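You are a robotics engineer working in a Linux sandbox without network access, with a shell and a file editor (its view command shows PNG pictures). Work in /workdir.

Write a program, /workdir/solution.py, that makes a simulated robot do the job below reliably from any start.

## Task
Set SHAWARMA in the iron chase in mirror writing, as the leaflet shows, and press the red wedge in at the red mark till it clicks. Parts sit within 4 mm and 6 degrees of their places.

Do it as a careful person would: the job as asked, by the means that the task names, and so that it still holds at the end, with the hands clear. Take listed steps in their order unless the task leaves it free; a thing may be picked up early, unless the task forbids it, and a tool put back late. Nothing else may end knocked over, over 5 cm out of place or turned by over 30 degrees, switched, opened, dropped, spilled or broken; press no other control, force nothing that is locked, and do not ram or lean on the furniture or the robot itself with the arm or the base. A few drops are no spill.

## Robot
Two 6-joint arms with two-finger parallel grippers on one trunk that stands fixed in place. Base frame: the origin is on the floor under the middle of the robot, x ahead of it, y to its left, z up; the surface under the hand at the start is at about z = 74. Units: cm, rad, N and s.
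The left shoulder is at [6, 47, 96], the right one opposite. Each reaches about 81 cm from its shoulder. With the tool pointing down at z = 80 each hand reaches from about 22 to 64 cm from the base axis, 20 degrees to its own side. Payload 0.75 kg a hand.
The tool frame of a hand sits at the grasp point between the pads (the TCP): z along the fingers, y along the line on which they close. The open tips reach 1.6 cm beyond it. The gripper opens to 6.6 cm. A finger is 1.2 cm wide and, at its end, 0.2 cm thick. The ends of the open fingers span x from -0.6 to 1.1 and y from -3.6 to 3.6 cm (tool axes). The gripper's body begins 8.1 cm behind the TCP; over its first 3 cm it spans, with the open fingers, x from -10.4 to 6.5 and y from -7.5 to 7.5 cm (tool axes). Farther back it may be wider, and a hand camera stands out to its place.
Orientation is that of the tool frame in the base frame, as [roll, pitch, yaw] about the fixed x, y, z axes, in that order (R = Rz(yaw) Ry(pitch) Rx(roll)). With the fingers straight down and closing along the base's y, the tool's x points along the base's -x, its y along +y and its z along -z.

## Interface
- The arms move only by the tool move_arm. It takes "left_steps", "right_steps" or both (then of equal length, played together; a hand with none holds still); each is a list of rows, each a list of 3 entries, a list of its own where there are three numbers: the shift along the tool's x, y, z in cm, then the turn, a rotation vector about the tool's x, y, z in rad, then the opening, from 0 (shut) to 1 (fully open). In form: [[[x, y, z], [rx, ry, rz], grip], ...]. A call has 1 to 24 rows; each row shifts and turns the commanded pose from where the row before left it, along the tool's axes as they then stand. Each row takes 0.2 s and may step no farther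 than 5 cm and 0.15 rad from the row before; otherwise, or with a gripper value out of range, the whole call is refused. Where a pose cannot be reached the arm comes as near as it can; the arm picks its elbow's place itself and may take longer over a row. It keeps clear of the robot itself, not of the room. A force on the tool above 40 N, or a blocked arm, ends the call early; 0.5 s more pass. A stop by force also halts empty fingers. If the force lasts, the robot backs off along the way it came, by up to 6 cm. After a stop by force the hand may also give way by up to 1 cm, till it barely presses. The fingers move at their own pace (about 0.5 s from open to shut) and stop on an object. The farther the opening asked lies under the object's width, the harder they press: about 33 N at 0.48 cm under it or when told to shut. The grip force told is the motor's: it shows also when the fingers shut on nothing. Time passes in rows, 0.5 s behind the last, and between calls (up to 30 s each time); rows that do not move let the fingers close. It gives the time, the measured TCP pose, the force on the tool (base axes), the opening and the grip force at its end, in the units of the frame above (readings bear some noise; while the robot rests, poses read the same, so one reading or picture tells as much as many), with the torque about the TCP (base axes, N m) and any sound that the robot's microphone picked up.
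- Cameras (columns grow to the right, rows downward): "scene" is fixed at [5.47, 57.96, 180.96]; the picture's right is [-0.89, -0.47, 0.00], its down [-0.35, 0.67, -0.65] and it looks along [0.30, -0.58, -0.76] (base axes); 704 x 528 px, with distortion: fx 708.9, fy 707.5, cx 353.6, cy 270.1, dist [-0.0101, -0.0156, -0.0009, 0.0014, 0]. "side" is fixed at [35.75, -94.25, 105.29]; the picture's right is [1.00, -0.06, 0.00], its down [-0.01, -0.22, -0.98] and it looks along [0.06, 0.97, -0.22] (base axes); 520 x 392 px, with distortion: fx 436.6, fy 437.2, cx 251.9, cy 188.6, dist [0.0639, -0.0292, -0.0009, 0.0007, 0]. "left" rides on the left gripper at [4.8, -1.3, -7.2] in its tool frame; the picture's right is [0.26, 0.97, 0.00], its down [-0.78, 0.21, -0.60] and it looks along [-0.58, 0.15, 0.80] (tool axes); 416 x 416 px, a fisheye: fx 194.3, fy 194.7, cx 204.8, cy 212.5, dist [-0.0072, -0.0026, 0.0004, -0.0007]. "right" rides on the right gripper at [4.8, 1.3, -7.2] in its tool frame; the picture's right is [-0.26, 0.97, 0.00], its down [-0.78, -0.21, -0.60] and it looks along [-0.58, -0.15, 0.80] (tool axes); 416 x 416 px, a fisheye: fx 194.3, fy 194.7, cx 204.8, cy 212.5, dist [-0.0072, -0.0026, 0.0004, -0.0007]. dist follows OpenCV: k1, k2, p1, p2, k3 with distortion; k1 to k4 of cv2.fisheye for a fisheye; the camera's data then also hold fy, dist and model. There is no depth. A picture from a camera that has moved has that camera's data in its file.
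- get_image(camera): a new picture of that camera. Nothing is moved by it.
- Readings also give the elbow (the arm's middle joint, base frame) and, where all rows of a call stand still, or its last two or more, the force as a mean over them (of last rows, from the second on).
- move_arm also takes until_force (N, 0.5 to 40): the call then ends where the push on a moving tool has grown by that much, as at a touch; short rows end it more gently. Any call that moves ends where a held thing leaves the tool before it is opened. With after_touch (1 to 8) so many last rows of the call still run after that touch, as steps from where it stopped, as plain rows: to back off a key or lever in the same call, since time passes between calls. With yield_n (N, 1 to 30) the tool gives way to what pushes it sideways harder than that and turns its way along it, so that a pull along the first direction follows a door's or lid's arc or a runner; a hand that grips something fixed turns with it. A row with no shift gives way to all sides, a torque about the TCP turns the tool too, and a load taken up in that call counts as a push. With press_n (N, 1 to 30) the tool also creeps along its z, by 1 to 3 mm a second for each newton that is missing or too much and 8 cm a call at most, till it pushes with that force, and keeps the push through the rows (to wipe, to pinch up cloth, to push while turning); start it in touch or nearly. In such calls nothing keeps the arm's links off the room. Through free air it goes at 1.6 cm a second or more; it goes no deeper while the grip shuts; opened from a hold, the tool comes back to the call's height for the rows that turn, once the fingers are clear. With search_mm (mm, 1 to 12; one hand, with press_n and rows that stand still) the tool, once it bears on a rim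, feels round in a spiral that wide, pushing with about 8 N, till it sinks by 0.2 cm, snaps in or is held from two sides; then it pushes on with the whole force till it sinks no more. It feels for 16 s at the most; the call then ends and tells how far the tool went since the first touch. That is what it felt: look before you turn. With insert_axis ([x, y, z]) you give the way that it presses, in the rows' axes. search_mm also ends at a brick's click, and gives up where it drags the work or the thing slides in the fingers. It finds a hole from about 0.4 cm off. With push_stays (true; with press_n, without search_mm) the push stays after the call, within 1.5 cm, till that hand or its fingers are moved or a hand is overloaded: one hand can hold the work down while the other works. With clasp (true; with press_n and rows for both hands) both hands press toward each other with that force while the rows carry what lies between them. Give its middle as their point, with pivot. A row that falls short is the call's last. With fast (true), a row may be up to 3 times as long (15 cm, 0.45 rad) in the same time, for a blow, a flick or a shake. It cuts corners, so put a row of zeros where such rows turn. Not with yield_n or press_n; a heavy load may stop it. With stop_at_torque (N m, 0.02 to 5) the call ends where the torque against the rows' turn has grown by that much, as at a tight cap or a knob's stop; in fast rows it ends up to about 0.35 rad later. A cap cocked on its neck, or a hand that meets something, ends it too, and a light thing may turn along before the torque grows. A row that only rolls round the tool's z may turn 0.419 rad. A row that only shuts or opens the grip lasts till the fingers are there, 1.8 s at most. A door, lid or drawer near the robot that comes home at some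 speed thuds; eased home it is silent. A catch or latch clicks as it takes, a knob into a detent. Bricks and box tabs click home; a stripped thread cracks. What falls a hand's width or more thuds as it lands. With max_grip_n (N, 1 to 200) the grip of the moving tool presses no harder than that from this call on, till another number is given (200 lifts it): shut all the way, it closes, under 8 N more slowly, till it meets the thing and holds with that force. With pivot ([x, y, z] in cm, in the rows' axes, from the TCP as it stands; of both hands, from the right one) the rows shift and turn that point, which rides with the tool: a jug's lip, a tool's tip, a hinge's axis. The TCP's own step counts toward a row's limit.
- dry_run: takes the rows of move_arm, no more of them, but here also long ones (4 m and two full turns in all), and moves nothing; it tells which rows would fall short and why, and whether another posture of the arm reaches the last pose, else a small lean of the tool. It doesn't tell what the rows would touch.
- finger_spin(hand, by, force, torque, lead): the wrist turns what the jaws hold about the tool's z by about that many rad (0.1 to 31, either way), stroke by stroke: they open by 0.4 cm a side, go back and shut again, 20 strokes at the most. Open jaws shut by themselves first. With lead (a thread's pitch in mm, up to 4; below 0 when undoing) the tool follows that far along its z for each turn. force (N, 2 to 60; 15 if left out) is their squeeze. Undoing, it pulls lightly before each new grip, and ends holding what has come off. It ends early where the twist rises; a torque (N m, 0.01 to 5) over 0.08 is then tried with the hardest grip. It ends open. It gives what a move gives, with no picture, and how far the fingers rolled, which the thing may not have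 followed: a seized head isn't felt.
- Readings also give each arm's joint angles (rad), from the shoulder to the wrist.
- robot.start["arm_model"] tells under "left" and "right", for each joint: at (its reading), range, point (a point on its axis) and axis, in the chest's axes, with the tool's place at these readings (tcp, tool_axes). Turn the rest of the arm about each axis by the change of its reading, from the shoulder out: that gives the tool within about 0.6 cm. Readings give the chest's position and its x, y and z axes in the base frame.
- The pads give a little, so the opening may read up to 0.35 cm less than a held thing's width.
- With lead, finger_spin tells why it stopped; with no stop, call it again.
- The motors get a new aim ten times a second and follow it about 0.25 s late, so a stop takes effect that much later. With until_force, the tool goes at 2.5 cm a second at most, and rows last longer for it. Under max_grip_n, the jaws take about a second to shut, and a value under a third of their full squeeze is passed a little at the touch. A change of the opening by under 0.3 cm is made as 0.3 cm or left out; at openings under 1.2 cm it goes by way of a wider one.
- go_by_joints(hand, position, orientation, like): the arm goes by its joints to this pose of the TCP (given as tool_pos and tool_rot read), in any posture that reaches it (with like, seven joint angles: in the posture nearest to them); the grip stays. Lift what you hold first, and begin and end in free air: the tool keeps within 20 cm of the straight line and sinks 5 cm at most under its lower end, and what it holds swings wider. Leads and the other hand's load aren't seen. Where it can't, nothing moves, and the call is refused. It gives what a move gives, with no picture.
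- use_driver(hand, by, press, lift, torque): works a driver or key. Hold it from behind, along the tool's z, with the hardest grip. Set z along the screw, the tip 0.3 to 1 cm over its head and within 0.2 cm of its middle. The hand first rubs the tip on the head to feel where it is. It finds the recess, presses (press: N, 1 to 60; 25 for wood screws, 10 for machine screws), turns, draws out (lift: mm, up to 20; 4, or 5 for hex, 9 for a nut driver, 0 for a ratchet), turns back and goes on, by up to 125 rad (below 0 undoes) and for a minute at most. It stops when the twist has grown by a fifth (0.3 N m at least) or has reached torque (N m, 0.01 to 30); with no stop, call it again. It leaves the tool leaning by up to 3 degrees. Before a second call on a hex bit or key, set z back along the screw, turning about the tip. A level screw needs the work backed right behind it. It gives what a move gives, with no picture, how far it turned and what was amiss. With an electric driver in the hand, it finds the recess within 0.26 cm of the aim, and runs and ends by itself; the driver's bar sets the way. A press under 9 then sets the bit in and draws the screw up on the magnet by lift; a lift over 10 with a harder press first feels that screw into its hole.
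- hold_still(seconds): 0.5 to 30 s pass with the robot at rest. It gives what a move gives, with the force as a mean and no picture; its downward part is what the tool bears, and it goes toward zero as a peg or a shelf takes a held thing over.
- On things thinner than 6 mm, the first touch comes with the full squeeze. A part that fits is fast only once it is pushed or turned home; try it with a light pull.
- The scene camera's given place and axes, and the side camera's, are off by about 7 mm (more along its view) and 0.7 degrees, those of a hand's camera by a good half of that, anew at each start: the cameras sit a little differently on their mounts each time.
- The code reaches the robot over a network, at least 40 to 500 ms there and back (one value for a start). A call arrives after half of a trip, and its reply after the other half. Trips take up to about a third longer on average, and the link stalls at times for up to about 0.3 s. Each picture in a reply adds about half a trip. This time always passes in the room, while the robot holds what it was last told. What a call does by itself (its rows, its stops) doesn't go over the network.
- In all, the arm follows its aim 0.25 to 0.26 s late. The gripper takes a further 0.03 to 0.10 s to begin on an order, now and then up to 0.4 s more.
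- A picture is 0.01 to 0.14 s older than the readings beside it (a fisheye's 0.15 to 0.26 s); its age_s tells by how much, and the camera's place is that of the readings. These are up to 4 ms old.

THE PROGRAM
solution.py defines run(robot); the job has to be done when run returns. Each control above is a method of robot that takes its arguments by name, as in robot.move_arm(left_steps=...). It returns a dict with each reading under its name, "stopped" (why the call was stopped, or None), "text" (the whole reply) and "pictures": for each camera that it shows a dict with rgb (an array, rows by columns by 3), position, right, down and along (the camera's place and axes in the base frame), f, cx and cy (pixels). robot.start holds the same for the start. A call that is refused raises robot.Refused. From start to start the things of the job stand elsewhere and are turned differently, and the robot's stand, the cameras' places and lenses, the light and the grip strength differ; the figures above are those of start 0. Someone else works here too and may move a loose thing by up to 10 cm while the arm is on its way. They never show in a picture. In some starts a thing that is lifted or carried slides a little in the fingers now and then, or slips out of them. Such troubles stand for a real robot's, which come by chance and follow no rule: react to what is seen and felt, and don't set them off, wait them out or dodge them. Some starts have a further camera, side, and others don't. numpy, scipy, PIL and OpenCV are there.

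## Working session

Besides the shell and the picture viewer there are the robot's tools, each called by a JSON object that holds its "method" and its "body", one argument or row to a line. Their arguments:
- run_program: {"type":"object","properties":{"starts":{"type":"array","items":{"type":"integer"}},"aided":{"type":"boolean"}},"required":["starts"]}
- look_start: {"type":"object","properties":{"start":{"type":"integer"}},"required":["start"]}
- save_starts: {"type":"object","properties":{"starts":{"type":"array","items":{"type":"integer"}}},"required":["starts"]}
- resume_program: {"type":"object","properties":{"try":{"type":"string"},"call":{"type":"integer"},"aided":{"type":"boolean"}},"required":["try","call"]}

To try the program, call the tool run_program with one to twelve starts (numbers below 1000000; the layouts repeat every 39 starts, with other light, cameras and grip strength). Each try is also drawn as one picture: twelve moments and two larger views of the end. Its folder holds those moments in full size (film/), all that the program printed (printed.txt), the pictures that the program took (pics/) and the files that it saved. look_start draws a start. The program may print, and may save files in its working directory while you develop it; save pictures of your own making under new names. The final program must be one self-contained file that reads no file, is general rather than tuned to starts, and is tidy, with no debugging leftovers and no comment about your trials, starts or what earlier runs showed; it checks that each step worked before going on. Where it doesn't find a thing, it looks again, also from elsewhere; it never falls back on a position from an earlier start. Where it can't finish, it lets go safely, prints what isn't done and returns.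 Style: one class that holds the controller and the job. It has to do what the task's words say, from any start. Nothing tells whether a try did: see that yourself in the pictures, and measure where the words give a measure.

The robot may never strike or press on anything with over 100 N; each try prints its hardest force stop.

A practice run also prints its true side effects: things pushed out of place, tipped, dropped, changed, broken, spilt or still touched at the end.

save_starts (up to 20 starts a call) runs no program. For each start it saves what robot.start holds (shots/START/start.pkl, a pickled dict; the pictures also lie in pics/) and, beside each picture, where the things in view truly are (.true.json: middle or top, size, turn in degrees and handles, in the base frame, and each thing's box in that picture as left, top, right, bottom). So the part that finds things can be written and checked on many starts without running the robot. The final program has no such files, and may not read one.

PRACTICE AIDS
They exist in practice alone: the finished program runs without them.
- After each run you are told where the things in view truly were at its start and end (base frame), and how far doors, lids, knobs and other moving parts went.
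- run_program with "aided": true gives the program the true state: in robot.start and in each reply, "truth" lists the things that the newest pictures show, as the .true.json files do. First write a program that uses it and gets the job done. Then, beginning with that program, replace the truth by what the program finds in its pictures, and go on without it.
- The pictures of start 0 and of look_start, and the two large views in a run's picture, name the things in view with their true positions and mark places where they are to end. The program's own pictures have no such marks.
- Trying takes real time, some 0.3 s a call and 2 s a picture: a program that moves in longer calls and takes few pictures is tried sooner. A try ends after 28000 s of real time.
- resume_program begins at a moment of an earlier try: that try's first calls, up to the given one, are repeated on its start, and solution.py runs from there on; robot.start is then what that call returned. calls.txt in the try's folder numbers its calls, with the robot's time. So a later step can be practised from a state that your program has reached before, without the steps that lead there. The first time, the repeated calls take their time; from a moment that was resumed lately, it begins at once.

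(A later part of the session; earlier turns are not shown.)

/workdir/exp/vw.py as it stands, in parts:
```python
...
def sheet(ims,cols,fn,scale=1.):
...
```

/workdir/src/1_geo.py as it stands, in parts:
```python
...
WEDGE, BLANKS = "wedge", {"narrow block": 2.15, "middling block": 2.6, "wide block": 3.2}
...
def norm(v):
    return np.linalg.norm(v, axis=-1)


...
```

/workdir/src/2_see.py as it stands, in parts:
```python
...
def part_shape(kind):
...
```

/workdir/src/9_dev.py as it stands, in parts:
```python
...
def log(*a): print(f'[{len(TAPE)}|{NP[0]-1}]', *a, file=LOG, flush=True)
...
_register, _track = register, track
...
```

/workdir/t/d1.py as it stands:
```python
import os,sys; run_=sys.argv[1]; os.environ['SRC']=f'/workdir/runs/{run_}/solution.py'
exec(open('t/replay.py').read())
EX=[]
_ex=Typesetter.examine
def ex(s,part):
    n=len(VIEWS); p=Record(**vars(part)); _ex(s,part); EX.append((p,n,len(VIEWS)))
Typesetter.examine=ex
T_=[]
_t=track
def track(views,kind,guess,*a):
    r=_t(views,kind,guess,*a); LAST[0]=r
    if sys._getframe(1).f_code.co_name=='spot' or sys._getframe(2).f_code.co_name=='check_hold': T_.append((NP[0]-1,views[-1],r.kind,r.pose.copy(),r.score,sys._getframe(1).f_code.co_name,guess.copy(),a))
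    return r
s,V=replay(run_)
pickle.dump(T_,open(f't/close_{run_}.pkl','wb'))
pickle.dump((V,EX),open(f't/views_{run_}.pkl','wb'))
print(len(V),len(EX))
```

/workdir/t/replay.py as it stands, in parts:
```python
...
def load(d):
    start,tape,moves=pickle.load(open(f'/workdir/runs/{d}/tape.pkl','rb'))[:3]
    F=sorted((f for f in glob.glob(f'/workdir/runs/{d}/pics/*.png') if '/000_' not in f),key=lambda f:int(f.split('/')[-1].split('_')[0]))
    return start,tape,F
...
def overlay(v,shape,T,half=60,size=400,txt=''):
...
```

View /workdir/runs/018_start15/film.png

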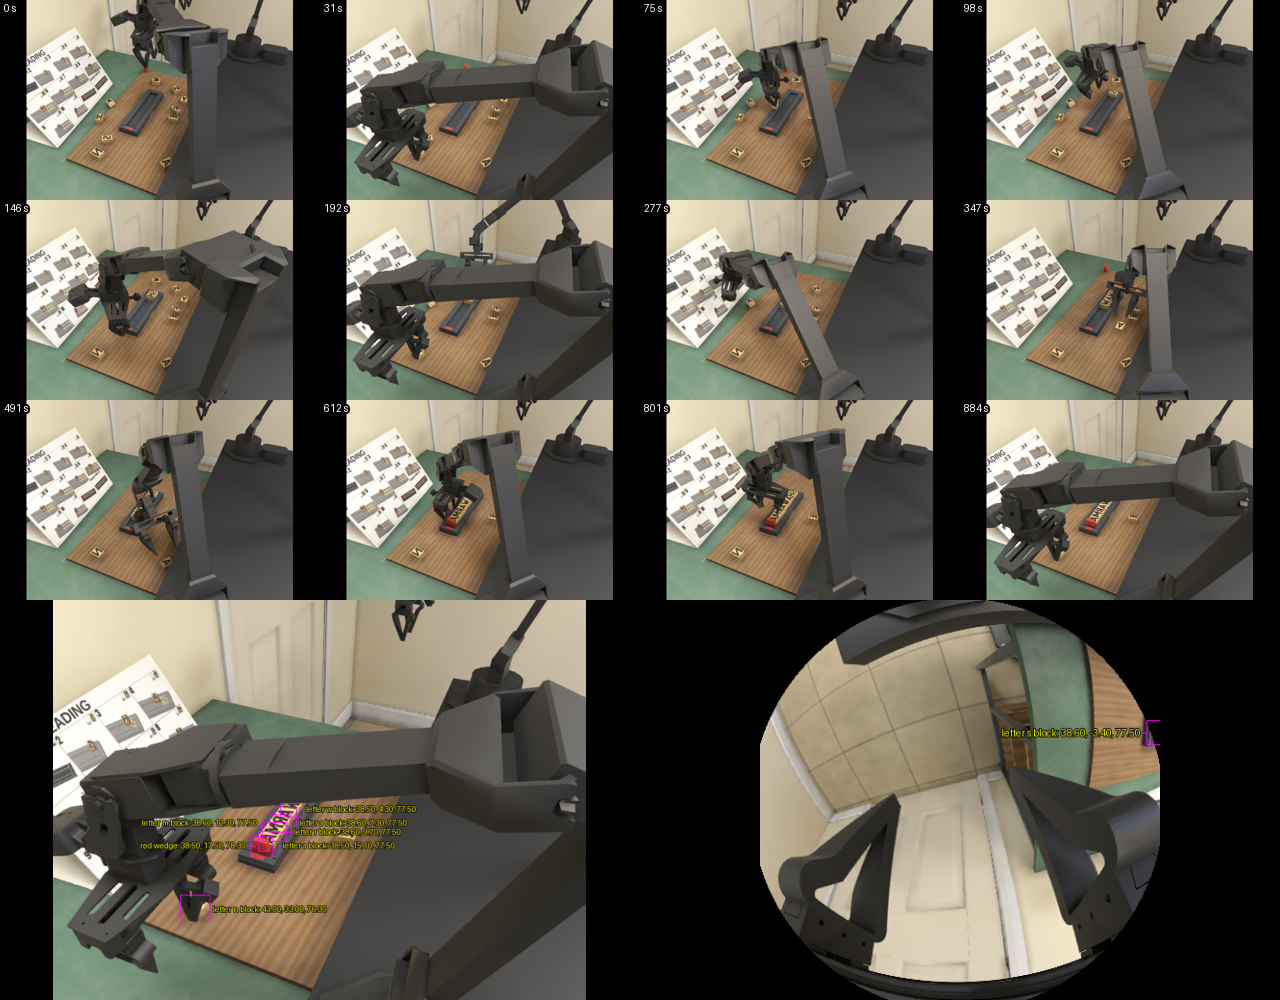

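```bash
cd /workdir; cat summ.py; grep -h "FAIL\|TEXT\|REFUSED\|END\|sweep" runs/018*/log.txt | cut -c1-200; grep "PLAN\|EXAMINE\|notice" runs/018_start15/log.txt | cut -c1-220
```

```text
import json,pickle,numpy as np
for s in range(40):
    st=pickle.load(open(f'shots/{s}/start.pkl','rb'))
    th={}
    best=None
    for c in st['pictures']:
        t=json.load(open(f'shots/{s}/pics/000_{c}.true.json'))['things']
        if best is None or len(t)>len(best): best=t
    print('START',s,list(st['pictures']),st['left_tool_pos'],st['right_tool_pos'],st['chest position'],st['pictures']['scene']['position'],st['pictures']['scene']['rgb'].shape,st['pictures']['scene']['f'])
    print('   ','; '.join(f"{t['name'].replace('letter ','').replace(' block','')} {t['centre'][0]},{t['centre'][1]},{t['centre'][2]} y{t['yaw']:.0f}"+(f" TILT{t['tilt']}" if t['tilt'] else '') for t in best))
[377|87] TEXT ['heard: snap']
[386|88] END cpu 27 real 623
[234|58] TEXT ['heard: snap']
[243|59] END cpu 17 real 365
[255|65] TEXT ['heard: snap']
[274|68] END cpu 20 real 410
[298|77] TEXT ['heard: snap']
[322|80] END cpu 31 real 560
[46|14]  FAIL pick the H is not where it was H@[-15.93  -4.88   1.08] yaw-117 t0 s-0.11/0.00 NF [(6.59, array([2.9, 7.4, 0.3]))]
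[231|58] TEXT ['heard: snap']
[255|61] END cpu 18 real 422
[136|37]  FAIL pick the A is not where it was A@[10.51 -1.24  1.08] yaw-52 t0 s-0.09/0.02 [(6.58, array([ 7.1, -7.6,  0.3]))]
[286|71] TEXT ['heard: snap']
[295|72] END cpu 31 real 477
[25|9]  notice gone ['M@[ -7.38 -20.52   1.57] yaw5 t93 s0.90/0.62 NF'] new ['M@[ -7.6  -18.65   1.08] yaw43 t0 s0.92/0.91']
[25|9] PLAN S S@[ 4.99 19.32  1.08] yaw121 t0 s0.95/0.80 left span 3.6 back 0.15 roll 0.0 tilt 15 reach 48.2   0.1s
[41|13] PLAN H H@[13.65 11.21  1.08] yaw-159 t0 s0.92/0.83 left span 3.6 back 0.15 roll 0.0 tilt 10 reach 52.2   0.1s
[59|17] PLAN A A@[-13.49 -12.86   1.08] yaw6 t0 s0.96/0.99 right span 3.6 back 0.15 roll 0.0 tilt 10 reach 47.7   0.1s
[77|21] PLAN W W@[  3.35 -21.55   1.08] yaw-71 t0 s0.97/0.97 right span 3.6 back 0.15 roll 0.0 tilt 20 reach 45.8   0.1s
[100|27] EXAMINE A@[15.43  0.06  0.08] yaw-122 t27 s0.82/0.83 NF -> ['A@[15.13  0.77  0.69] yaw-123 t25 s0.92/0.87 NF X']
[110|29] EXAMINE A@[17.45  2.44  0.1 ] yaw3 t90 s0.81/0.49 -> []
[113|30]  notice gone [] new ['A@[15.26  0.64  0.47] yaw-124 t24 s0.93/0.84 NF']
[120|32] EXAMINE A@[15.26  0.64  0.47] yaw-124 t24 s0.93/0.84 NF -> ['A@[15.14  0.73  0.74] yaw-122 t25 s0.93/0.87 NF X']
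[120|32] PLAN A A@[15.14  0.73  0.74] yaw-122 t25 s0.93/0.87 NF X left span 2.6 back 0.15 roll 0.0 tilt 25 reach 54.4 rest [-10.     5.13   2.63] 0.2s
[135|36] PLAN A A@[-10.05   6.06   1.08] yaw0 t0 s0.97/0.81 left span 3.6 back 0.15 roll 0.0 tilt 0 reach 41.0   0.1s
[151|40] PLAN R R@[-12.27  -5.58   1.08] yaw-123 t0 s0.95/0.98 left span 3.6 back 0.15 roll 0.0 tilt 0 reach 50.2   0.1s
[165|44] PLAN M M@[ -7.55 -18.6    1.08] yaw43 t0 s0.96/0.84 right span 3.6 back 0.15 roll 0.0 tilt 0 reach 43.8 rest [-11.67  -8.     2.83] 0.3s
[180|48] PLAN M M@[-12.11  -8.11   1.08] yaw0 t0 s0.97/0.90 left span 3.6 back 0.15 roll 0.0 tilt 0 reach 52.5   0.1s
[198|52] PLAN A A@[-18.27  20.65   1.08] yaw145 t0 s0.97/0.93 left span 3.6 back 0.50 roll 0.0 tilt 45 reach 39.7   0.2s
[216|57] PLAN wedge wedge@[ 12.99 -29.72   1.08] yaw17 t0 s1.10/0.98 right span 3.6 back 0.30 roll 0.0 tilt 0 reach 51.8 rest [-11.67  -8.     2.97] 0.3s
[232|61] PLAN wedge wedge@[-11.91  -7.98   1.08] yaw-0 t0 s1.08/0.96 left span 3.6 back 0.30 roll 0.0 tilt 0 reach 52.5   0.0s
[273|68] PLAN wedge wedge@[-0.03 10.35  2.28] yaw-90 t0 s1.01/0.90 left span 3.6 back 0.30 roll 0.0 tilt 0 reach 44.4   0.1s
[311|75] PLAN wedge wedge@[ 0.04 10.33  2.28] yaw-90 t0 s1.08/0.97 left span 3.6 back 0.30 roll 0.0 tilt 0 reach 44.5   0.1s
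[349|82] PLAN wedge wedge@[ 0.05 10.33  2.28] yaw-90 t0 s1.08/0.97 left span 3.6 back 0.29 roll 0.0 tilt 15 reach 40.9   0.1s
```

```bash
cd /workdir && sed -n '/PLAN wedge/,$p' runs/018_start15/log.txt | cut -c1-220; cat t/d2.py; python t/d2.py 018_start15 | tail -150 | uniq -f1 | cut -c1-200 | head -80
```

```text
[216|57] PLAN wedge wedge@[ 12.99 -29.72   1.08] yaw17 t0 s1.10/0.98 right span 3.6 back 0.30 roll 0.0 tilt 0 reach 51.8 rest [-11.67  -8.     2.97] 0.3s
[224|59]  pick None wedge@[ 12.78 -29.71   1.21] yaw18 t0 s1.06/0.94 NF moved [-0.21  0.01  0.13] miss [-0.05  0.06  0.02] 3.47
[227|60]   hold True [ 0.09 -0.    0.03 -0.   -0.   -0.  ] 1.07 at [-11.96  -7.92   4.22] [-4.5 -8.6 -0.3]
[232|61]   letgo at [-11.96  -8.02   1.21] [-4.  -9.5 -0.3] -> wedge@[-11.91  -7.98   1.1 ] yaw-0 t0 s1.08/0.96 seat [ 0.01 10.51  2.27] chase [ 0.   -0.01]
[232|61] PLAN wedge wedge@[-11.91  -7.98   1.08] yaw-0 t0 s1.08/0.96 left span 3.6 back 0.30 roll 0.0 tilt 0 reach 52.5   0.0s
[241|63]  pick None wedge@[-11.9   -8.01   1.11] yaw-1 t0 s1.10/0.98 moved [ 0.01 -0.03  0.04] miss [-0.06 -0.07 -0.04] 3.47
[244|64]   hold True [-0.06  0.    0.19  0.    0.02  0.  ] 0.93 at [-0.06 10.41  5.99] [-1.6  2.7 -1.1]
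[250|65]   letgo at [ 0.01 10.48  2.49] [-2.8 -0.2  3.6] -> wedge@[-0.03 10.35  2.28] yaw-90 t0 s1.01/0.90 seat [ 0.02 10.51  2.27] chase [ 0.01 -0.01]
[256|66] press 4 [-0.07 -0.08  0.14] [-0.8, 0.65, 1.41] [ 0. -0. -1.] False
[257|66] press 6 [-0.07 -0.07  0.13] [0.2, 0.06, 5.73] [ 0. -0. -1.] False
[258|66] press 8 [-0.07 -0.06  0.12] [4.67, -4.96, 10.96] [ 0. -0. -1.] False
[259|66] press 10 [-0.06 -0.06  0.11] [7.0, -8.01, 14.96] [ 0. -0. -1.] False
[260|66] press 12 [-0.07 -0.04  0.11] [4.22, -4.63, 16.29] [ 0. -0. -1.] False
[261|66] press 14 [-0.1   0.07  0.14] [6.07, -5.6, 19.16] [ 0. -0. -1.] False
[262|66] press 16 [-0.07  0.17  0.12] [2.56, -1.96, 21.59] [ 0. -0. -1.] False
[263|66] press 18 [-0.08  0.16  0.12] [-1.07, 2.23, 22.33] [ 0. -0. -1.] False
[264|66] press 20 [-0.12  0.11  0.12] [-0.25, 1.71, 25.36] [ 0. -0. -1.] False
[265|66] press 22 [-0.12  0.08  0.12] [0.33, 2.96, 27.04] [ 0. -0. -1.] False
[266|66] press 24 [-0.09  0.03  0.12] [-5.1, 7.49, 27.44] [ 0. -0. -1.] False
[267|66] press 24 [-0.1  -0.01  0.14] None [ 0. -0. -1.] False
[271|67] CHECKROW 9
[273|68] CHECKROW 8
[273|68] PLAN wedge wedge@[-0.03 10.35  2.28] yaw-90 t0 s1.01/0.90 left span 3.6 back 0.30 roll 0.0 tilt 0 reach 44.4   0.1s
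[280|70]  pick None wedge@[-0.04 10.36  2.29] yaw-90 t0 s1.02/0.91 moved [-0.01  0.01  0.01] miss [-0.01 -0.    0.11] 3.47
[282|71]   hold True [-0.23  0.    0.12  0.    0.02  0.  ] 0.83 at [-0.03 10.67  5.84] [ 5.3 -4.3 -1. ]
[288|72]   letgo at [ 0.09 10.53  2.68] [ 0.8 -1.3  9.4] -> wedge@[ 0.04 10.33  2.29] yaw-90 t0 s1.08/0.97 seat [ 0.02 10.52  2.27] chase [ 0.01 -0.  ]
[294|73] press 4 [-0.05 -0.03  0.13] [2.19, -2.66, 4.95] [ 0. -0. -1.] False
[295|73] press 6 [-0.05 -0.04  0.12] [1.5, -1.47, 8.72] [ 0. -0. -1.] False
[296|73] press 8 [-0.04 -0.04  0.12] [6.21, -5.52, 13.5] [ 0. -0. -1.] False
[297|73] press 10 [-0.05 -0.03  0.12] [3.52, -2.84, 14.73] [ 0. -0. -1.] False
[298|73] press 12 [-0.05 -0.03  0.11] [3.39, -3.32, 16.66] [ 0. -0. -1.] False
[299|73] press 14 [-0.05 -0.02  0.11] [2.34, -2.28, 19.12] [ 0. -0. -1.] False
[300|73] press 16 [-0.05 -0.02  0.11] [1.13, -0.66, 20.53] [ 0. -0. -1.] False
[301|73] press 18 [-0.05 -0.02  0.11] [-0.55, 1.04, 22.82] [ 0. -0. -1.] False
[302|73] press 20 [-0.05 -0.02  0.11] [-1.78, 1.89, 24.58] [ 0. -0. -1.] False
[303|73] press 22 [-0.05 -0.02  0.1 ] [2.93, -1.94, 30.46] [ 0. -0. -1.] False
[304|73] press 24 [-0.05 -0.02  0.1 ] [2.05, -0.8, 32.92] [ 0. -0. -1.] False
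[305|73] press 24 [-0.07  0.    0.14] None [ 0. -0. -1.] False
[309|74] CHECKROW 9
[311|75] CHECKROW 8
[311|75] PLAN wedge wedge@[ 0.04 10.33  2.28] yaw-90 t0 s1.08/0.97 left span 3.6 back 0.30 roll 0.0 tilt 0 reach 44.5   0.1s
[318|77]  pick None wedge@[ 0.03 10.34  2.29] yaw-90 t0 s1.08/0.97 moved [-0.01  0.01  0.01] miss [0.02 0.1  0.04] 3.47
[320|78]   hold True [0.   0.   0.23 0.   0.01 0.  ] 0.98 at [ 0.02 10.66  5.77] [-0.4  0.9 -0.7]
[326|79]   letgo at [ 0.1  10.47  2.53] [ 2.3 -4.4  8.5] -> wedge@[ 0.05 10.33  2.28] yaw-90 t0 s1.08/0.97 seat [ 0.03 10.51  2.27] chase [ 0.01 -0.01]
[332|80] press 4 [ 0.09 -0.05  0.16] [3.73, -2.77, 3.49] [ 0. -0. -1.] False
[333|80] press 6 [ 0.09 -0.04  0.16] [1.24, -0.55, 6.56] [ 0. -0. -1.] False
[334|80] press 8 [ 0.09 -0.    0.16] [-0.74, 0.7, 9.16] [ 0. -0. -1.] False
[335|80] press 10 [ 0.09 -0.05  0.15] [4.75, -4.33, 13.48] [ 0. -0. -1.] False
[336|80] press 12 [ 0.09 -0.05  0.14] [5.48, -4.35, 17.52] [ 0. -0. -1.] False
[337|80] press 14 [ 0.09 -0.04  0.14] [7.6, -6.37, 19.57] [ 0. -0. -1.] False
[338|80] press 16 [ 0.09 -0.04  0.13] [5.99, -4.97, 22.5] [ 0. -0. -1.] False
[339|80] press 18 [ 0.09 -0.02  0.13] [5.75, -5.53, 24.81] [ 0. -0. -1.] False
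[340|80] press 20 [ 0.08 -0.01  0.13] [1.34, -1.28, 25.82] [ 0. -0. -1.] False
[341|80] press 22 [ 0.08 -0.    0.13] [2.76, -2.2, 28.72] [ 0. -0. -1.] False
[342|80] press 24 [0.08 0.02 0.11] [-0.95, 2.12, 30.41] [ 0. -0. -1.] False
[343|80] press 24 [0.06 0.04 0.15] None [ 0. -0. -1.] False
[347|81] CHECKROW 9
[349|82] CHECKROW 8
[349|82] PLAN wedge wedge@[ 0.05 10.33  2.28] yaw-90 t0 s1.08/0.97 left span 3.6 back 0.29 roll 0.0 tilt 15 reach 40.9   0.1s
[356|84]  pick None wedge@[ 0.03 10.31  2.29] yaw-90 t0 s1.09/0.98 moved [-0.02 -0.02  0.01] miss [0.02 0.08 0.09] 3.47
[360|85]   hold True [ 0.06 -0.   -0.08  0.    0.   -0.  ] 1.05 at [-0.11 10.66  5.39] [-3.1  2.7 -2.6]
[367|86]   letgo at [ 0.08 10.43  2.41] [ 1.9 -6.   3.1] -> wedge@[ 0.06 10.45  2.6 ] yaw91 t3 s1.09/0.97 NF seat [ 0.03 10.53  2.27] chase [0.02 0.01]
[375|87] press 4 [ 0.19 -0.17  0.25] [7.55, -7.62, 8.5] [ 0. -0. -1.] False
[376|87] press 6 [ 0.2  -0.11  0.24] [4.64, -4.8, 10.9] [ 0. -0. -1.] False
[377|87] TEXT ['heard: snap']
[377|87] press 8 [ 0.16 -0.06  0.15] [6.69, -6.37, 13.88] [ 0. -0. -1.] True
[378|87] press 8 [ 0.13 -0.03  0.17] None [ 0. -0. -1.] True
[382|88] CHECKROW 9
[386|88] END cpu 27 real 623
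import pickle,sys
for r in sys.argv[1:]:
    start,tape,moves=pickle.load(open(f'runs/{r}/tape.pkl','rb'))[:3]
    print(r); last=None
    for i,(n,x) in enumerate(tape):
        if isinstance(x,dict) and x.get('truth'):
            w=[t for t in x['truth'] if 'wedge' in str(t.get('name')) or 'chase' in str(t.get('name'))]
            s=[(t['name'][:12],{k:v for k,v in t.items() if k not in('name','box','size','boxes','handles')}) for t in w]
            if s!=last and len(s)>1 and i>len(tape)-110: print(i+1,s); last=s
018_start15
278 [('red wedge', {'centre': [38.5, 17.2, 78.3], 'yaw': -90.0, 'tilt': 0, 'foot_top_z': [76.4, 80.2]}), ('iron chase', {'centre': [38.5, 7.0, 76.3], 'yaw': -90.0, 'tilt': 0, 'foot_top_z': [75.2, 77.5
280 [('red wedge', {'centre': [38.5, 17.2, 78.3], 'yaw': -90.0, 'tilt': 1, 'foot_top_z': [76.4, 80.3]}), ('iron chase', {'centre': [38.5, 7.0, 76.3], 'yaw': -90.0, 'tilt': 0, 'foot_top_z': [75.2, 77.5
281 [('red wedge', {'centre': [38.5, 17.3, 81.3], 'yaw': -90.0, 'tilt': 2, 'foot_top_z': [79.4, 83.3]}), ('iron chase', {'centre': [38.5, 7.0, 76.3], 'yaw': -90.0, 'tilt': 0, 'foot_top_z': [75.2, 77.5
283 [('red wedge', {'centre': [38.6, 17.2, 78.3], 'yaw': -90.0, 'tilt': 1, 'foot_top_z': [76.4, 80.2]}), ('iron chase', {'centre': [38.5, 7.0, 76.3], 'yaw': -90.0, 'tilt': 0, 'foot_top_z': [75.2, 77.5
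284 [('red wedge', {'centre': [38.6, 17.2, 78.3], 'yaw': -90.0, 'tilt': 0, 'foot_top_z': [76.4, 80.2]}), ('iron chase', {'centre': [38.5, 7.0, 76.3], 'yaw': -90.0, 'tilt': 0, 'foot_top_z': [75.2, 77.5
305 [('red wedge', {'centre': [38.6, 17.2, 78.3], 'yaw': -90.0, 'tilt': 1, 'foot_top_z': [76.4, 80.2]}), ('iron chase', {'centre': [38.5, 7.0, 76.3], 'yaw': -90.0, 'tilt': 0, 'foot_top_z': [75.2, 77.5
306 [('red wedge', {'centre': [38.6, 17.2, 78.3], 'yaw': -90.0, 'tilt': 0, 'foot_top_z': [76.4, 80.2]}), ('iron chase', {'centre': [38.5, 7.0, 76.3], 'yaw': -90.0, 'tilt': 0, 'foot_top_z': [75.2, 77.5
319 [('red wedge', {'centre': [38.6, 17.4, 81.5], 'yaw': -90.0, 'tilt': 1, 'foot_top_z': [79.6, 83.4]}), ('iron chase', {'centre': [38.5, 7.0, 76.3], 'yaw': -90.0, 'tilt': 0, 'foot_top_z': [75.2, 77.5
321 [('red wedge', {'centre': [38.6, 17.2, 78.4], 'yaw': -90.0, 'tilt': 0, 'foot_top_z': [76.5, 80.3]}), ('iron chase', {'centre': [38.5, 7.0, 76.3], 'yaw': -90.0, 'tilt': 0, 'foot_top_z': [75.2, 77.5
322 [('red wedge', {'centre': [38.6, 17.2, 78.3], 'yaw': -90.0, 'tilt': 0, 'foot_top_z': [76.4, 80.2]}), ('iron chase', {'centre': [38.5, 7.0, 76.3], 'yaw': -90.0, 'tilt': 0, 'foot_top_z': [75.2, 77.5
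334 [('red wedge', {'centre': [38.6, 17.2, 78.3], 'yaw': -90.0, 'tilt': 1, 'foot_top_z': [76.4, 80.2]}), ('iron chase', {'centre': [38.5, 7.0, 76.3], 'yaw': -90.0, 'tilt': 0, 'foot_top_z': [75.2, 77.5
335 [('red wedge', {'centre': [38.6, 17.2, 78.3], 'yaw': -90.0, 'tilt': 0, 'foot_top_z': [76.4, 80.2]}), ('iron chase', {'centre': [38.5, 7.0, 76.3], 'yaw': -90.0, 'tilt': 0, 'foot_top_z': [75.2, 77.5
341 [('red wedge', {'centre': [38.6, 17.2, 78.3], 'yaw': -90.0, 'tilt': 1, 'foot_top_z': [76.4, 80.2]}), ('iron chase', {'centre': [38.5, 7.0, 76.3], 'yaw': -90.0, 'tilt': 0, 'foot_top_z': [75.2, 77.5
342 [('red wedge', {'centre': [38.5, 17.2, 78.3], 'yaw': -90.0, 'tilt': 1, 'foot_top_z': [76.4, 80.2]}), ('iron chase', {'centre': [38.5, 7.0, 76.3], 'yaw': -90.0, 'tilt': 0, 'foot_top_z': [75.2, 77.5
343 [('red wedge', {'centre': [38.5, 17.3, 78.3], 'yaw': -90.0, 'tilt': 1, 'foot_top_z': [76.4, 80.2]}), ('iron chase', {'centre': [38.5, 7.0, 76.3], 'yaw': -90.0, 'tilt': 0, 'foot_top_z': [75.2, 77.5
344 [('red wedge', {'centre': [38.5, 17.2, 78.3], 'yaw': -90.0, 'tilt': 0, 'foot_top_z': [76.4, 80.2]}), ('iron chase', {'centre': [38.5, 7.0, 76.3], 'yaw': -90.0, 'tilt': 0, 'foot_top_z': [75.2, 77.5
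356 [('red wedge', {'centre': [38.6, 17.2, 78.3], 'yaw': -90.0, 'tilt': 0, 'foot_top_z': [76.4, 80.2]}), ('iron chase', {'centre': [38.5, 7.0, 76.3], 'yaw': -90.0, 'tilt': 0, 'foot_top_z': [75.2, 77.5
357 [('red wedge', {'centre': [38.4, 17.4, 82.3], 'yaw': -16.0, 'tilt': 18, 'foot_top_z': [80.1, 84.5]}), ('iron chase', {'centre': [38.5, 7.0, 76.3], 'yaw': -90.0, 'tilt': 0, 'foot_top_z': [75.2, 77.
358 [('red wedge', {'centre': [38.4, 17.7, 82.4], 'yaw': 89.0, 'tilt': 1, 'foot_top_z': [80.4, 84.3]}), ('iron chase', {'centre': [38.5, 7.0, 76.3], 'yaw': -90.0, 'tilt': 0, 'foot_top_z': [75.2, 77.5]
359 [('red wedge', {'centre': [38.4, 17.7, 81.4], 'yaw': 89.0, 'tilt': 1, 'foot_top_z': [79.5, 83.3]}), ('iron chase', {'centre': [38.5, 7.0, 76.3], 'yaw': -90.0, 'tilt': 0, 'foot_top_z': [75.2, 77.5]
361 [('red wedge', {'centre': [38.6, 17.5, 78.4], 'yaw': 90.0, 'tilt': 0, 'foot_top_z': [76.5, 80.3]}), ('iron chase', {'centre': [38.5, 7.0, 76.3], 'yaw': -90.0, 'tilt': 0, 'foot_top_z': [75.2, 77.5]
363 [('red wedge', {'centre': [38.6, 17.5, 78.4], 'yaw': 90.0, 'tilt': 1, 'foot_top_z': [76.5, 80.3]}), ('iron chase', {'centre': [38.5, 7.0, 76.3], 'yaw': -90.0, 'tilt': 0, 'foot_top_z': [75.2, 77.5]
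364 [('red wedge', {'centre': [38.5, 17.5, 78.4], 'yaw': 92.0, 'tilt': 0, 'foot_top_z': [76.5, 80.3]}), ('iron chase', {'centre': [38.5, 7.0, 76.3], 'yaw': -90.0, 'tilt': 0, 'foot_top_z': [75.2, 77.5]
374 [('red wedge', {'centre': [38.6, 17.4, 78.4], 'yaw': 92.0, 'tilt': 1, 'foot_top_z': [76.5, 80.3]}), ('iron chase', {'centre': [38.5, 7.0, 76.3], 'yaw': -90.0, 'tilt': 0, 'foot_top_z': [75.2, 77.5]
375 [('red wedge', {'centre': [38.6, 17.4, 78.4], 'yaw': 92.0, 'tilt': 2, 'foot_top_z': [76.5, 80.3]}), ('iron chase', {'centre': [38.5, 7.0, 76.3], 'yaw': -90.0, 'tilt': 0, 'foot_top_z': [75.2, 77.5]
376 [('red wedge', {'centre': [38.6, 17.4, 78.4], 'yaw': 92.0, 'tilt': 1, 'foot_top_z': [76.5, 80.3]}), ('iron chase', {'centre': [38.5, 7.0, 76.3], 'yaw': -90.0, 'tilt': 0, 'foot_top_z': [75.2, 77.5]
377 [('red wedge', {'centre': [38.5, 17.5, 78.3], 'yaw': 92.0, 'tilt': 0, 'foot_top_z': [76.4, 80.2]}), ('iron chase', {'centre': [38.5, 7.0, 76.3], 'yaw': -90.0, 'tilt': 0, 'foot_top_z': [75.2, 77.5]
379 [('red wedge', {'centre': [38.5, 17.5, 78.3], 'yaw': 91.0, 'tilt': 0, 'foot_top_z': [76.4, 80.2]}), ('iron chase', {'centre': [38.5, 7.0, 76.3], 'yaw': -90.0, 'tilt': 0, 'foot_top_z': [75.2, 77.5]
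```

```bash
cd /workdir && for r in 4 8 21 22 27; do echo == $r; sed -n '/PLAN wedge/,$p' runs/018_start$r/log.txt | grep -v " reg " | cut -c1-190 | awk '/^\[[0-9|]*\] press/{l=$0;next} {if(l)print l; l=""; print}'; done
```

```text
== 4
[202|51] PLAN wedge wedge@[ 12.73 -23.58   1.08] yaw171 t0 s1.10/0.98 right span 3.6 back 0.30 roll 0.0 tilt 5 reach 54.4 rest [-14.    -7.52   2.94] 0.3s
[210|53]  pick None wedge@[ 12.77 -23.7    1.09] yaw169 t0 s1.03/0.92 moved [ 0.04 -0.12  0.02] miss [-0.02 -0.12 -0.2 ] 3.49
[213|54]   hold True [-0.13 -0.    0.06 -0.    0.    0.  ] 0.88 at [-13.79  -8.17   4.03] [ 0.  -2.3 -0.7]
[218|55]   letgo at [-13.92  -8.14   1.17] [-4.3 -8.5 -0.3] -> wedge@[-13.88  -7.9    1.08] yaw91 t0 s0.97/0.86 seat [-0.   10.56  2.28] chase [-0.    0.04]
[218|55] PLAN wedge wedge@[-13.88  -7.9    1.08] yaw91 t0 s0.97/0.86 left span 3.6 back 0.30 roll 0.0 tilt 10 reach 54.3   0.1s
[227|57]  pick None wedge@[-13.85  -7.88   1.13] yaw90 t0 s1.04/0.92 moved [0.03 0.02 0.06] miss [-0.04  0.03  0.03] 3.49
[229|58]   hold True [-0.17 -0.    0.24  0.    0.    0.  ] 0.93 at [ 0.04 10.43  5.76] [-6.6  6.2 -2. ]
[231|58] TEXT ['heard: snap']
[236|59]   letgo at [ 0.02 10.35  2.57] [ 5.1 -7.4  5.3] -> wedge@[ 0.03 10.52  2.31] yaw89 t0 s0.94/0.84 seat [-0.   10.56  2.27] chase [0.01 0.04]
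[245|60] press 4 [ 0.09 -0.01  0.1 ] None [ 0.  0. -1.] True
[251|61] CHECKROW 9
[255|61] END cpu 18 real 422
== 8
[240|62] PLAN wedge wedge@[ 6.87 -8.35  1.08] yaw-156 t0 s1.03/0.92 right span 3.6 back 0.29 roll 0.0 tilt 15 reach 55.4 rest [-11.61  -8.67   2.83] 0.3s
[249|64]  pick None wedge@[ 6.94 -8.28  1.12] yaw-157 t0 s1.03/0.92 moved [0.07 0.07 0.04] miss [-0.02 -0.06 -0.02] 3.48
[253|65]   hold True [-0.08 -0.    0.19 -0.    0.    0.  ] 0.93 at [-12.04  -7.88   4.23] [-0.1 -0.9 -1.5]
[258|66]   letgo at [-12.08  -7.91   1.15] [-2.8 -4.6  1.3] -> wedge@[-12.03  -7.98   1.05] yaw-59 t0 s1.08/0.96 seat [ 0.03 10.52  2.27] chase [0.01 0.  ]
[258|66] PLAN wedge wedge@[-12.03  -7.98   1.08] yaw-59 t0 s1.08/0.96 left span 3.6 back 0.30 roll 0.0 tilt 0 reach 52.9   0.1s
[267|68]  pick None wedge@[-12.13  -7.85   1.11] yaw-59 t0 s0.97/0.87 moved [-0.09  0.14  0.03] miss [0.04 0.07 0.01] 3.48
[269|69]   hold True [-0.14  0.    0.21  0.    0.    0.  ] 0.91 at [-0.   10.59  5.99] [-2.4  3.7 -0.8]
[275|70]   letgo at [ 0.07 10.44  2.61] [ 1.3 -4.5  9.7] -> wedge@[ 0.03 10.4   2.29] yaw-90 t0 s1.09/0.97 seat [ 0.04 10.52  2.27] chase [0.02 0.  ]
[285|71] press 12 [ 0.07 -0.03  0.23] [0.81, 0.7, 14.6] [-0. -0. -1.] False
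[286|71] TEXT ['heard: snap']
[287|71] press 14 [0.14 0.11 0.13] None [-0. -0. -1.] True
[291|72] CHECKROW 9
[295|72] END cpu 31 real 477
== 21
[204|53] PLAN wedge wedge@[ 13.19 -30.09   1.08] yaw-18 t0 s0.99/0.88 right span 3.6 back 0.29 roll 0.0 tilt 15 reach 41.8   0.1s
[211|55]  pick None wedge@[ 13.18 -30.14   1.09] yaw-19 t0 s0.91/0.82 moved [-0.01 -0.05  0.01] miss [0.15 0.   0.1 ] 3.49
[215|56]   hold True [ 0.03  0.    0.19 -0.   -0.    0.  ] 0.99 at [ 0.07 10.47  5.8 ] [-5.8 -8.4 -1.7]
[221|57]   letgo at [ 0.11 10.72  2.67] [-12.4 -19.    3.2] -> wedge@[ 0.01 10.8   2.3 ] yaw90 t0 s0.83/0.74 seat [ 0.03 10.51  2.27] chase [ 0.04 -0.01]
[233|58] press 10 [-0.06  0.01  0.24] [-3.81, 5.86, 12.88] [ 0.04 -0.09 -1.  ] False
[234|58] TEXT ['heard: snap']
[235|58] press 12 [ 0.06 -0.03  0.21] None [ 0.04 -0.09 -1.  ] True
[240|59] CHECKROW 9
[243|59] END cpu 17 real 365
== 22
[228|58] PLAN wedge wedge@[  9.31 -24.1    1.08] yaw-81 t0 s1.05/0.94 X right span 3.6 back 0.29 roll 0.0 tilt 20 reach 55.6 rest [-16.   -12.91   2.76] 0.3s
[234|60]  pick None wedge@[  9.3  -24.14   1.1 ] yaw-80 t0 s1.10/0.98 moved [-0.01 -0.04  0.02] miss [ 0.1  -0.    0.02] 3.47
[237|61]   hold True [-0.01 -0.   -0.    0.   -0.   -0.  ] 1.09 at [-15.96 -11.67   4.17] [ 2.8  4.3 -1.4]
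[242|62]   letgo at [-15.93 -11.76   1.17] [2.6 4.4 0.1] -> wedge@[-15.96 -11.69   1.06] yaw-90 t0 s1.02/0.91 seat [ 0.01 10.53  2.28] chase [0.   0.01]
[242|62] PLAN wedge wedge@[-15.96 -11.69   1.08] yaw-90 t0 s1.02/0.91 left span 3.6 back 0.30 roll 0.0 tilt 0 reach 52.1   0.1s
[251|64]  pick None wedge@[-15.96 -11.62   1.08] yaw-91 t0 s1.05/0.94 moved [-0.    0.07  0.01] miss [-0.06 -0.01  0.  ] 3.5
[253|65]   hold True [-0.22 -0.    0.31 -0.    0.    0.  ] 0.81 at [-0.12 10.67  5.87] [ 1.5 -0.4 -1. ]
[255|65] TEXT ['heard: snap']
[259|66]   letgo at [ 0.05 10.77  2.63] [-2.6  2.2  9.4] -> wedge@[ 0.02 10.57  2.27] yaw-91 t0 s0.95/0.85 seat [ 0.01 10.53  2.28] chase [0.   0.01]
[266|67] press 4 [ 0.01 -0.03  0.12] None [ 0.  0. -1.] True
[270|68] CHECKROW 9
[274|68] END cpu 20 real 410
== 27
[270|70] PLAN wedge wedge@[  8.53 -29.56   1.08] yaw-142 t0 s1.10/0.98 X right span 3.6 back 0.30 roll 0.0 tilt 0 reach 50.7 rest [-14.    -8.33   2.97] 0.3s
[277|72]  pick None wedge@[  8.48 -29.6    1.1 ] yaw-141 t0 s1.03/0.92 moved [-0.05 -0.04  0.03] miss [-0.06 -0.03  0.02] 3.48
[280|73]   hold True [ 0.1   0.    0.17 -0.   -0.01 -0.  ] 0.93 at [-14.13  -7.94   4.26] [3.3 6.5 0.2]
[285|74]   letgo at [-14.08  -7.99   1.24] [1.5 1.8 1.8] -> wedge@[-14.09  -8.08   1.08] yaw89 t0 s1.06/0.94 seat [ 0.02 10.53  2.27] chase [0.02 0.01]
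[285|74] PLAN wedge wedge@[-14.09  -8.08   1.08] yaw89 t0 s1.06/0.94 left span 3.6 back 0.30 roll 0.0 tilt 10 reach 53.7   0.1s
[294|76]  pick None wedge@[-14.08  -8.2    1.11] yaw89 t0 s1.02/0.91 moved [ 0.01 -0.12  0.03] miss [-0.04 -0.07 -0.04] 3.48
[296|77]   hold True [-0.    0.   -0.06  0.    0.   -0.  ] 0.93 at [ 0.05 10.32  5.58] [ 6.3 -3.4  0.1]
[298|77] TEXT ['heard: snap']
[303|78]   letgo at [ 0.03 10.39  2.64] [ 6.1 -6.4  4.6] -> wedge@[ 0.03 10.52  2.3 ] yaw90 t0 s0.93/0.83 seat [ 0.02 10.52  2.27] chase [ 0.02 -0.  ]
[312|79] press 4 [-0.03 -0.04  0.17] None [ 0.  0. -1.] True
[318|80] CHECKROW 9
[322|80] END cpu 31 real 560
```

```bash
cd /workdir && cat > t/h1.py <<'E'
import pickle,sys,re,glob,numpy as np
np.set_printoptions(precision=2,suppress=True,linewidth=200)
num=lambda s:np.array(s.split(),float)
for d in sorted(glob.glob('runs/'+sys.argv[1])):
    start,tape,moves=pickle.load(open(f'{d}/tape.pkl','rb'))[:3]
    ch=None; L=[];W=[];LS=[];WS=[]
    for n,x in [(0,start)]+tape:
        if isinstance(x,dict):
            for t in x.get('truth') or []:
                if 'chase' in t['name'] and ch is None: ch=np.array(t['centre'])*[1,1,0]+[0,0,75.2]
    def truth(i,p):
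        x=tape[i-1][1]; best=None
        for t in x.get('truth') or []:
            if 'block' in t['name'] or 'wedge' in t['name']:
                c=np.array(t['centre'])-ch-[0,0,(.825 if 'wedge' in t['name'] else .075)]
                if best is None or np.linalg.norm(c-p)<np.linalg.norm(best[0]-p): best=(c,t)
        return best
    for l in open(f'{d}/log.txt'):
        m=re.match(r'\[(\d+)\|(\d+)\]\s+hold True \[(.*?)\] \S+ at \[(.*?)\]',l)
        if m:
            p=num(m[4]); b=truth(int(m[1]),p)
            if b and np.linalg.norm(b[0]-p)<1.5: (W if 'wedge' in b[1]['name'] else L).append([*(p-b[0]),*num(m[3])[[0,2]]])
        m=re.match(r'\[(\d+)\|(\d+)\]\s+letgo at \[(.*?)\].*?@\[(.*?)\]',l)
        if m:
            p=num(m[4]); b=truth(int(m[1]),p)
            if b and np.linalg.norm(b[0]-p)<1.5: (WS if 'wedge' in b[1]['name'] else LS).append([*(p-b[0]),*(num(m[3])-b[0])])
    print(d); print(' letters in hand',np.median(L,0),'sd',np.std(L,0)); print(' letters seen/letgo',np.median(LS,0),'sd',np.std(LS,0)); print(' wedge in hand',*np.array(W)); print(' wedge seen/letgo',*np.array(WS))
E
python t/h1.py '01[68]*'
```

```text
runs/016_start10
 letters in hand [-0.01  0.    0.08  0.   -0.02] sd [0.05 0.13 0.1  0.19 0.13]
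 letters seen/letgo [-0.03 -0.    0.13 -0.   -0.09  0.21] sd [0.04 0.05 0.07 0.06 0.05 0.17]
 wedge in hand [ 0.01  0.15  0.06 -0.12  0.01]
 wedge seen/letgo [ 0.06  0.04 -0.08  0.05  0.25  0.07]
runs/016_start14
 letters in hand [-0.01 -0.01  0.08  0.03  0.03] sd [0.04 0.04 0.06 0.08 0.11]
 letters seen/letgo [-0.04 -0.02  0.12 -0.03 -0.03  0.17] sd [0.04 0.06 0.06 0.04 0.07 0.09]
 wedge in hand [-0.04 -0.04  0.23 -0.13  0.27] [-0.05  0.06  0.17  0.07 -0.04]
 wedge seen/letgo [ 0.01 -0.02 -0.08  0.1   0.04  0.51]
runs/016_start2
 letters in hand [ 0.03  0.05  0.11  0.02 -0.02] sd [0.04 0.13 0.09 0.1  0.08]
 letters seen/letgo [ 0.02 -0.02  0.13  0.   -0.03  0.31] sd [0.03 0.06 0.02 0.07 0.14 0.16]
 wedge in hand [ 0.03  0.1   0.14 -0.16  0.1 ]
 wedge seen/letgo [ 0.04  0.09 -0.1   0.07  0.33  0.66]
runs/016_start31
 letters in hand [ 0.   -0.03  0.09  0.02 -0.02] sd [0.05 0.04 0.09 0.11 0.16]
 letters seen/letgo [-0.    0.01  0.13 -0.01 -0.06  0.16] sd [0.04 0.06 0.07 0.04 0.09 0.1 ]
 wedge in hand [-0.03  0.27 -0.12  0.24 -0.17]
 wedge seen/letgo [-0.07  0.08 -0.06 -0.06  0.28  0.45]
runs/016_start36
 letters in hand [-0.03 -0.01  0.07  0.    0.01] sd [0.03 0.08 0.06 0.07 0.11]
 letters seen/letgo [ 0.    0.02  0.14  0.01 -0.04  0.18] sd [0.03 0.05 0.04 0.05 0.08 0.09]
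 wedge in hand [-0.02 -0.06  0.04  0.09 -0.11]
 wedge seen/letgo [ 0.04  0.05 -0.05  0.2   0.24  0.65]
runs/016_start6
 letters in hand [-0.    0.01  0.09  0.01  0.02] sd [0.06 0.13 0.12 0.11 0.12]
 letters seen/letgo [-0.01  0.03  0.13 -0.03 -0.02  0.18] sd [0.03 0.08 0.05 0.05 0.08 0.17]
 wedge in hand [-0.04  0.13 -0.29  0.03 -0.13] [ 0.02 -0.02 -0.09  0.06 -0.11]
 wedge seen/letgo [ 0.03  0.15 -0.07  0.    0.05 -0.04] [-0.02  0.07 -0.09 -0.07  0.02 -0.11]
runs/018_start15
 letters in hand [-0.02  0.04  0.1   0.01 -0.04] sd [0.04 0.05 0.05 0.08 0.1 ]
 letters seen/letgo [-0.06  0.04  0.11 -0.05  0.03  0.17] sd [0.04 0.03 0.03 0.04 0.04 0.03]
 wedge in hand [-0.16  0.08  0.04  0.09  0.03] [-0.06  0.21  0.22 -0.06  0.19] [-0.03  0.37  0.57 -0.23  0.12] [-0.08  0.26  0.3   0.    0.23] [-0.01 -0.04  0.01  0.06 -0.08]
 wedge seen/letgo [-0.21  0.02  0.03 -0.26 -0.02  0.14] [-0.03  0.15  0.01  0.01  0.28  0.22] [-0.06  0.13  0.02 -0.01  0.33  0.41] [-0.05  0.13  0.01 -0.    0.27  0.26] [ 0.06 -0.05  0.22  0.08 -0.07  0.03]
runs/018_start21
 letters in hand [ 0.01  0.    0.08 -0.04  0.03] sd [0.05 0.12 0.08 0.15 0.13]
 letters seen/letgo [ 0.05 -0.01  0.12  0.03 -0.04  0.19] sd [0.03 0.04 0.02 0.05 0.07 0.08]
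 wedge in hand [-0.03  0.17  0.23  0.03  0.19]
 wedge seen/letgo [ 0.01  0.3  -0.08  0.11  0.22  0.29]
runs/018_start22
 letters in hand [-0.01  0.    0.06  0.   -0.07] sd [0.03 0.08 0.06 0.12 0.22]
 letters seen/letgo [-0.05  0.02  0.12 -0.02 -0.01  0.16] sd [0.04 0.04 0.02 0.06 0.07 0.06]
 wedge in hand [-0.06  0.03 -0.1  -0.01 -0.  ] [-0.12  0.37  0.4  -0.22  0.31]
 wedge seen/letgo [-0.06  0.01 -0.01 -0.03 -0.06  0.1 ] [-0.08  0.17 -0.   -0.05  0.37  0.36]
runs/018_start27
 letters in hand [-0.01  0.01  0.1   0.01 -0.06] sd [0.05 0.07 0.08 0.11 0.15]
 letters seen/letgo [-0.01  0.01  0.11 -0.03 -0.02  0.21] sd [0.04 0.04 0.02 0.04 0.04 0.09]
 wedge in hand [-0.03  0.16  0.19  0.1   0.17] [-0.05 -0.18  0.41 -0.   -0.06]
 wedge seen/letgo [0.01 0.02 0.01 0.02 0.11 0.17] [ 0.03  0.02  0.03  0.03 -0.11  0.37]
runs/018_start4
 letters in hand [-0.02  0.01  0.07  0.    0.06] sd [0.03 0.07 0.05 0.06 0.15]
 letters seen/letgo [-0.02 -0.03  0.11  0.02 -0.04  0.14] sd [0.02 0.04 0.02 0.05 0.06 0.1 ]
 wedge in hand [-0.09 -0.27  0.15 -0.13  0.06] [-0.06 -0.17  0.29 -0.17  0.24]
 wedge seen/letgo [-0.08 -0.1   0.01 -0.12 -0.34  0.1 ] [ 0.03  0.02  0.04  0.02 -0.15  0.3 ]
runs/018_start8
 letters in hand [-0.04  0.    0.06 -0.03  0.01] sd [0.03 0.08 0.1  0.1  0.1 ]
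 letters seen/letgo [-0.02  0.01  0.11 -0.03 -0.07  0.18] sd [0.03 0.05 0.02 0.05 0.05 0.09]
 wedge in hand [-0.04  0.12  0.16 -0.08  0.19] [-0.    0.29  0.32 -0.14  0.21]
 wedge seen/letgo [-0.03  0.02 -0.02 -0.08  0.09  0.08] [ 0.03  0.2  -0.09  0.07  0.24  0.23]
```

```bash
cd /workdir && (for r in 018_start4 018_start8 018_start15; do python t/d1.py $r | tail -1; done & for r in 018_start21 018_start22 018_start27; do python t/d1.py $r | tail -1; done; wait)
cat > t/w1.py <<'E'
__name__='x'; exec(open('t/b1.py').read())
ims=[];seen=set()
for (run,i,v,k,T,sc,who,g,a) in D:
    if k==WEDGE and run in('018_start15','018_start22','018_start8') and (run,i) not in seen:
        seen.add((run,i)); r=_track([v],k,g,*a)
        if r.scale>16 or abs(T[1,3]-10.5)<1: ims.append(overlay(v,part_shape(k),r.pose,half=int(3.2*r.scale),size=360,txt=f'{run[4:]} {i} {who[:4]} {r.support:.2f}'))
sheet(ims[:20],5,'s')
E
python t/w1.py
```

```text
60 1
62 2
69 2
73 1
81 5
89 3
```

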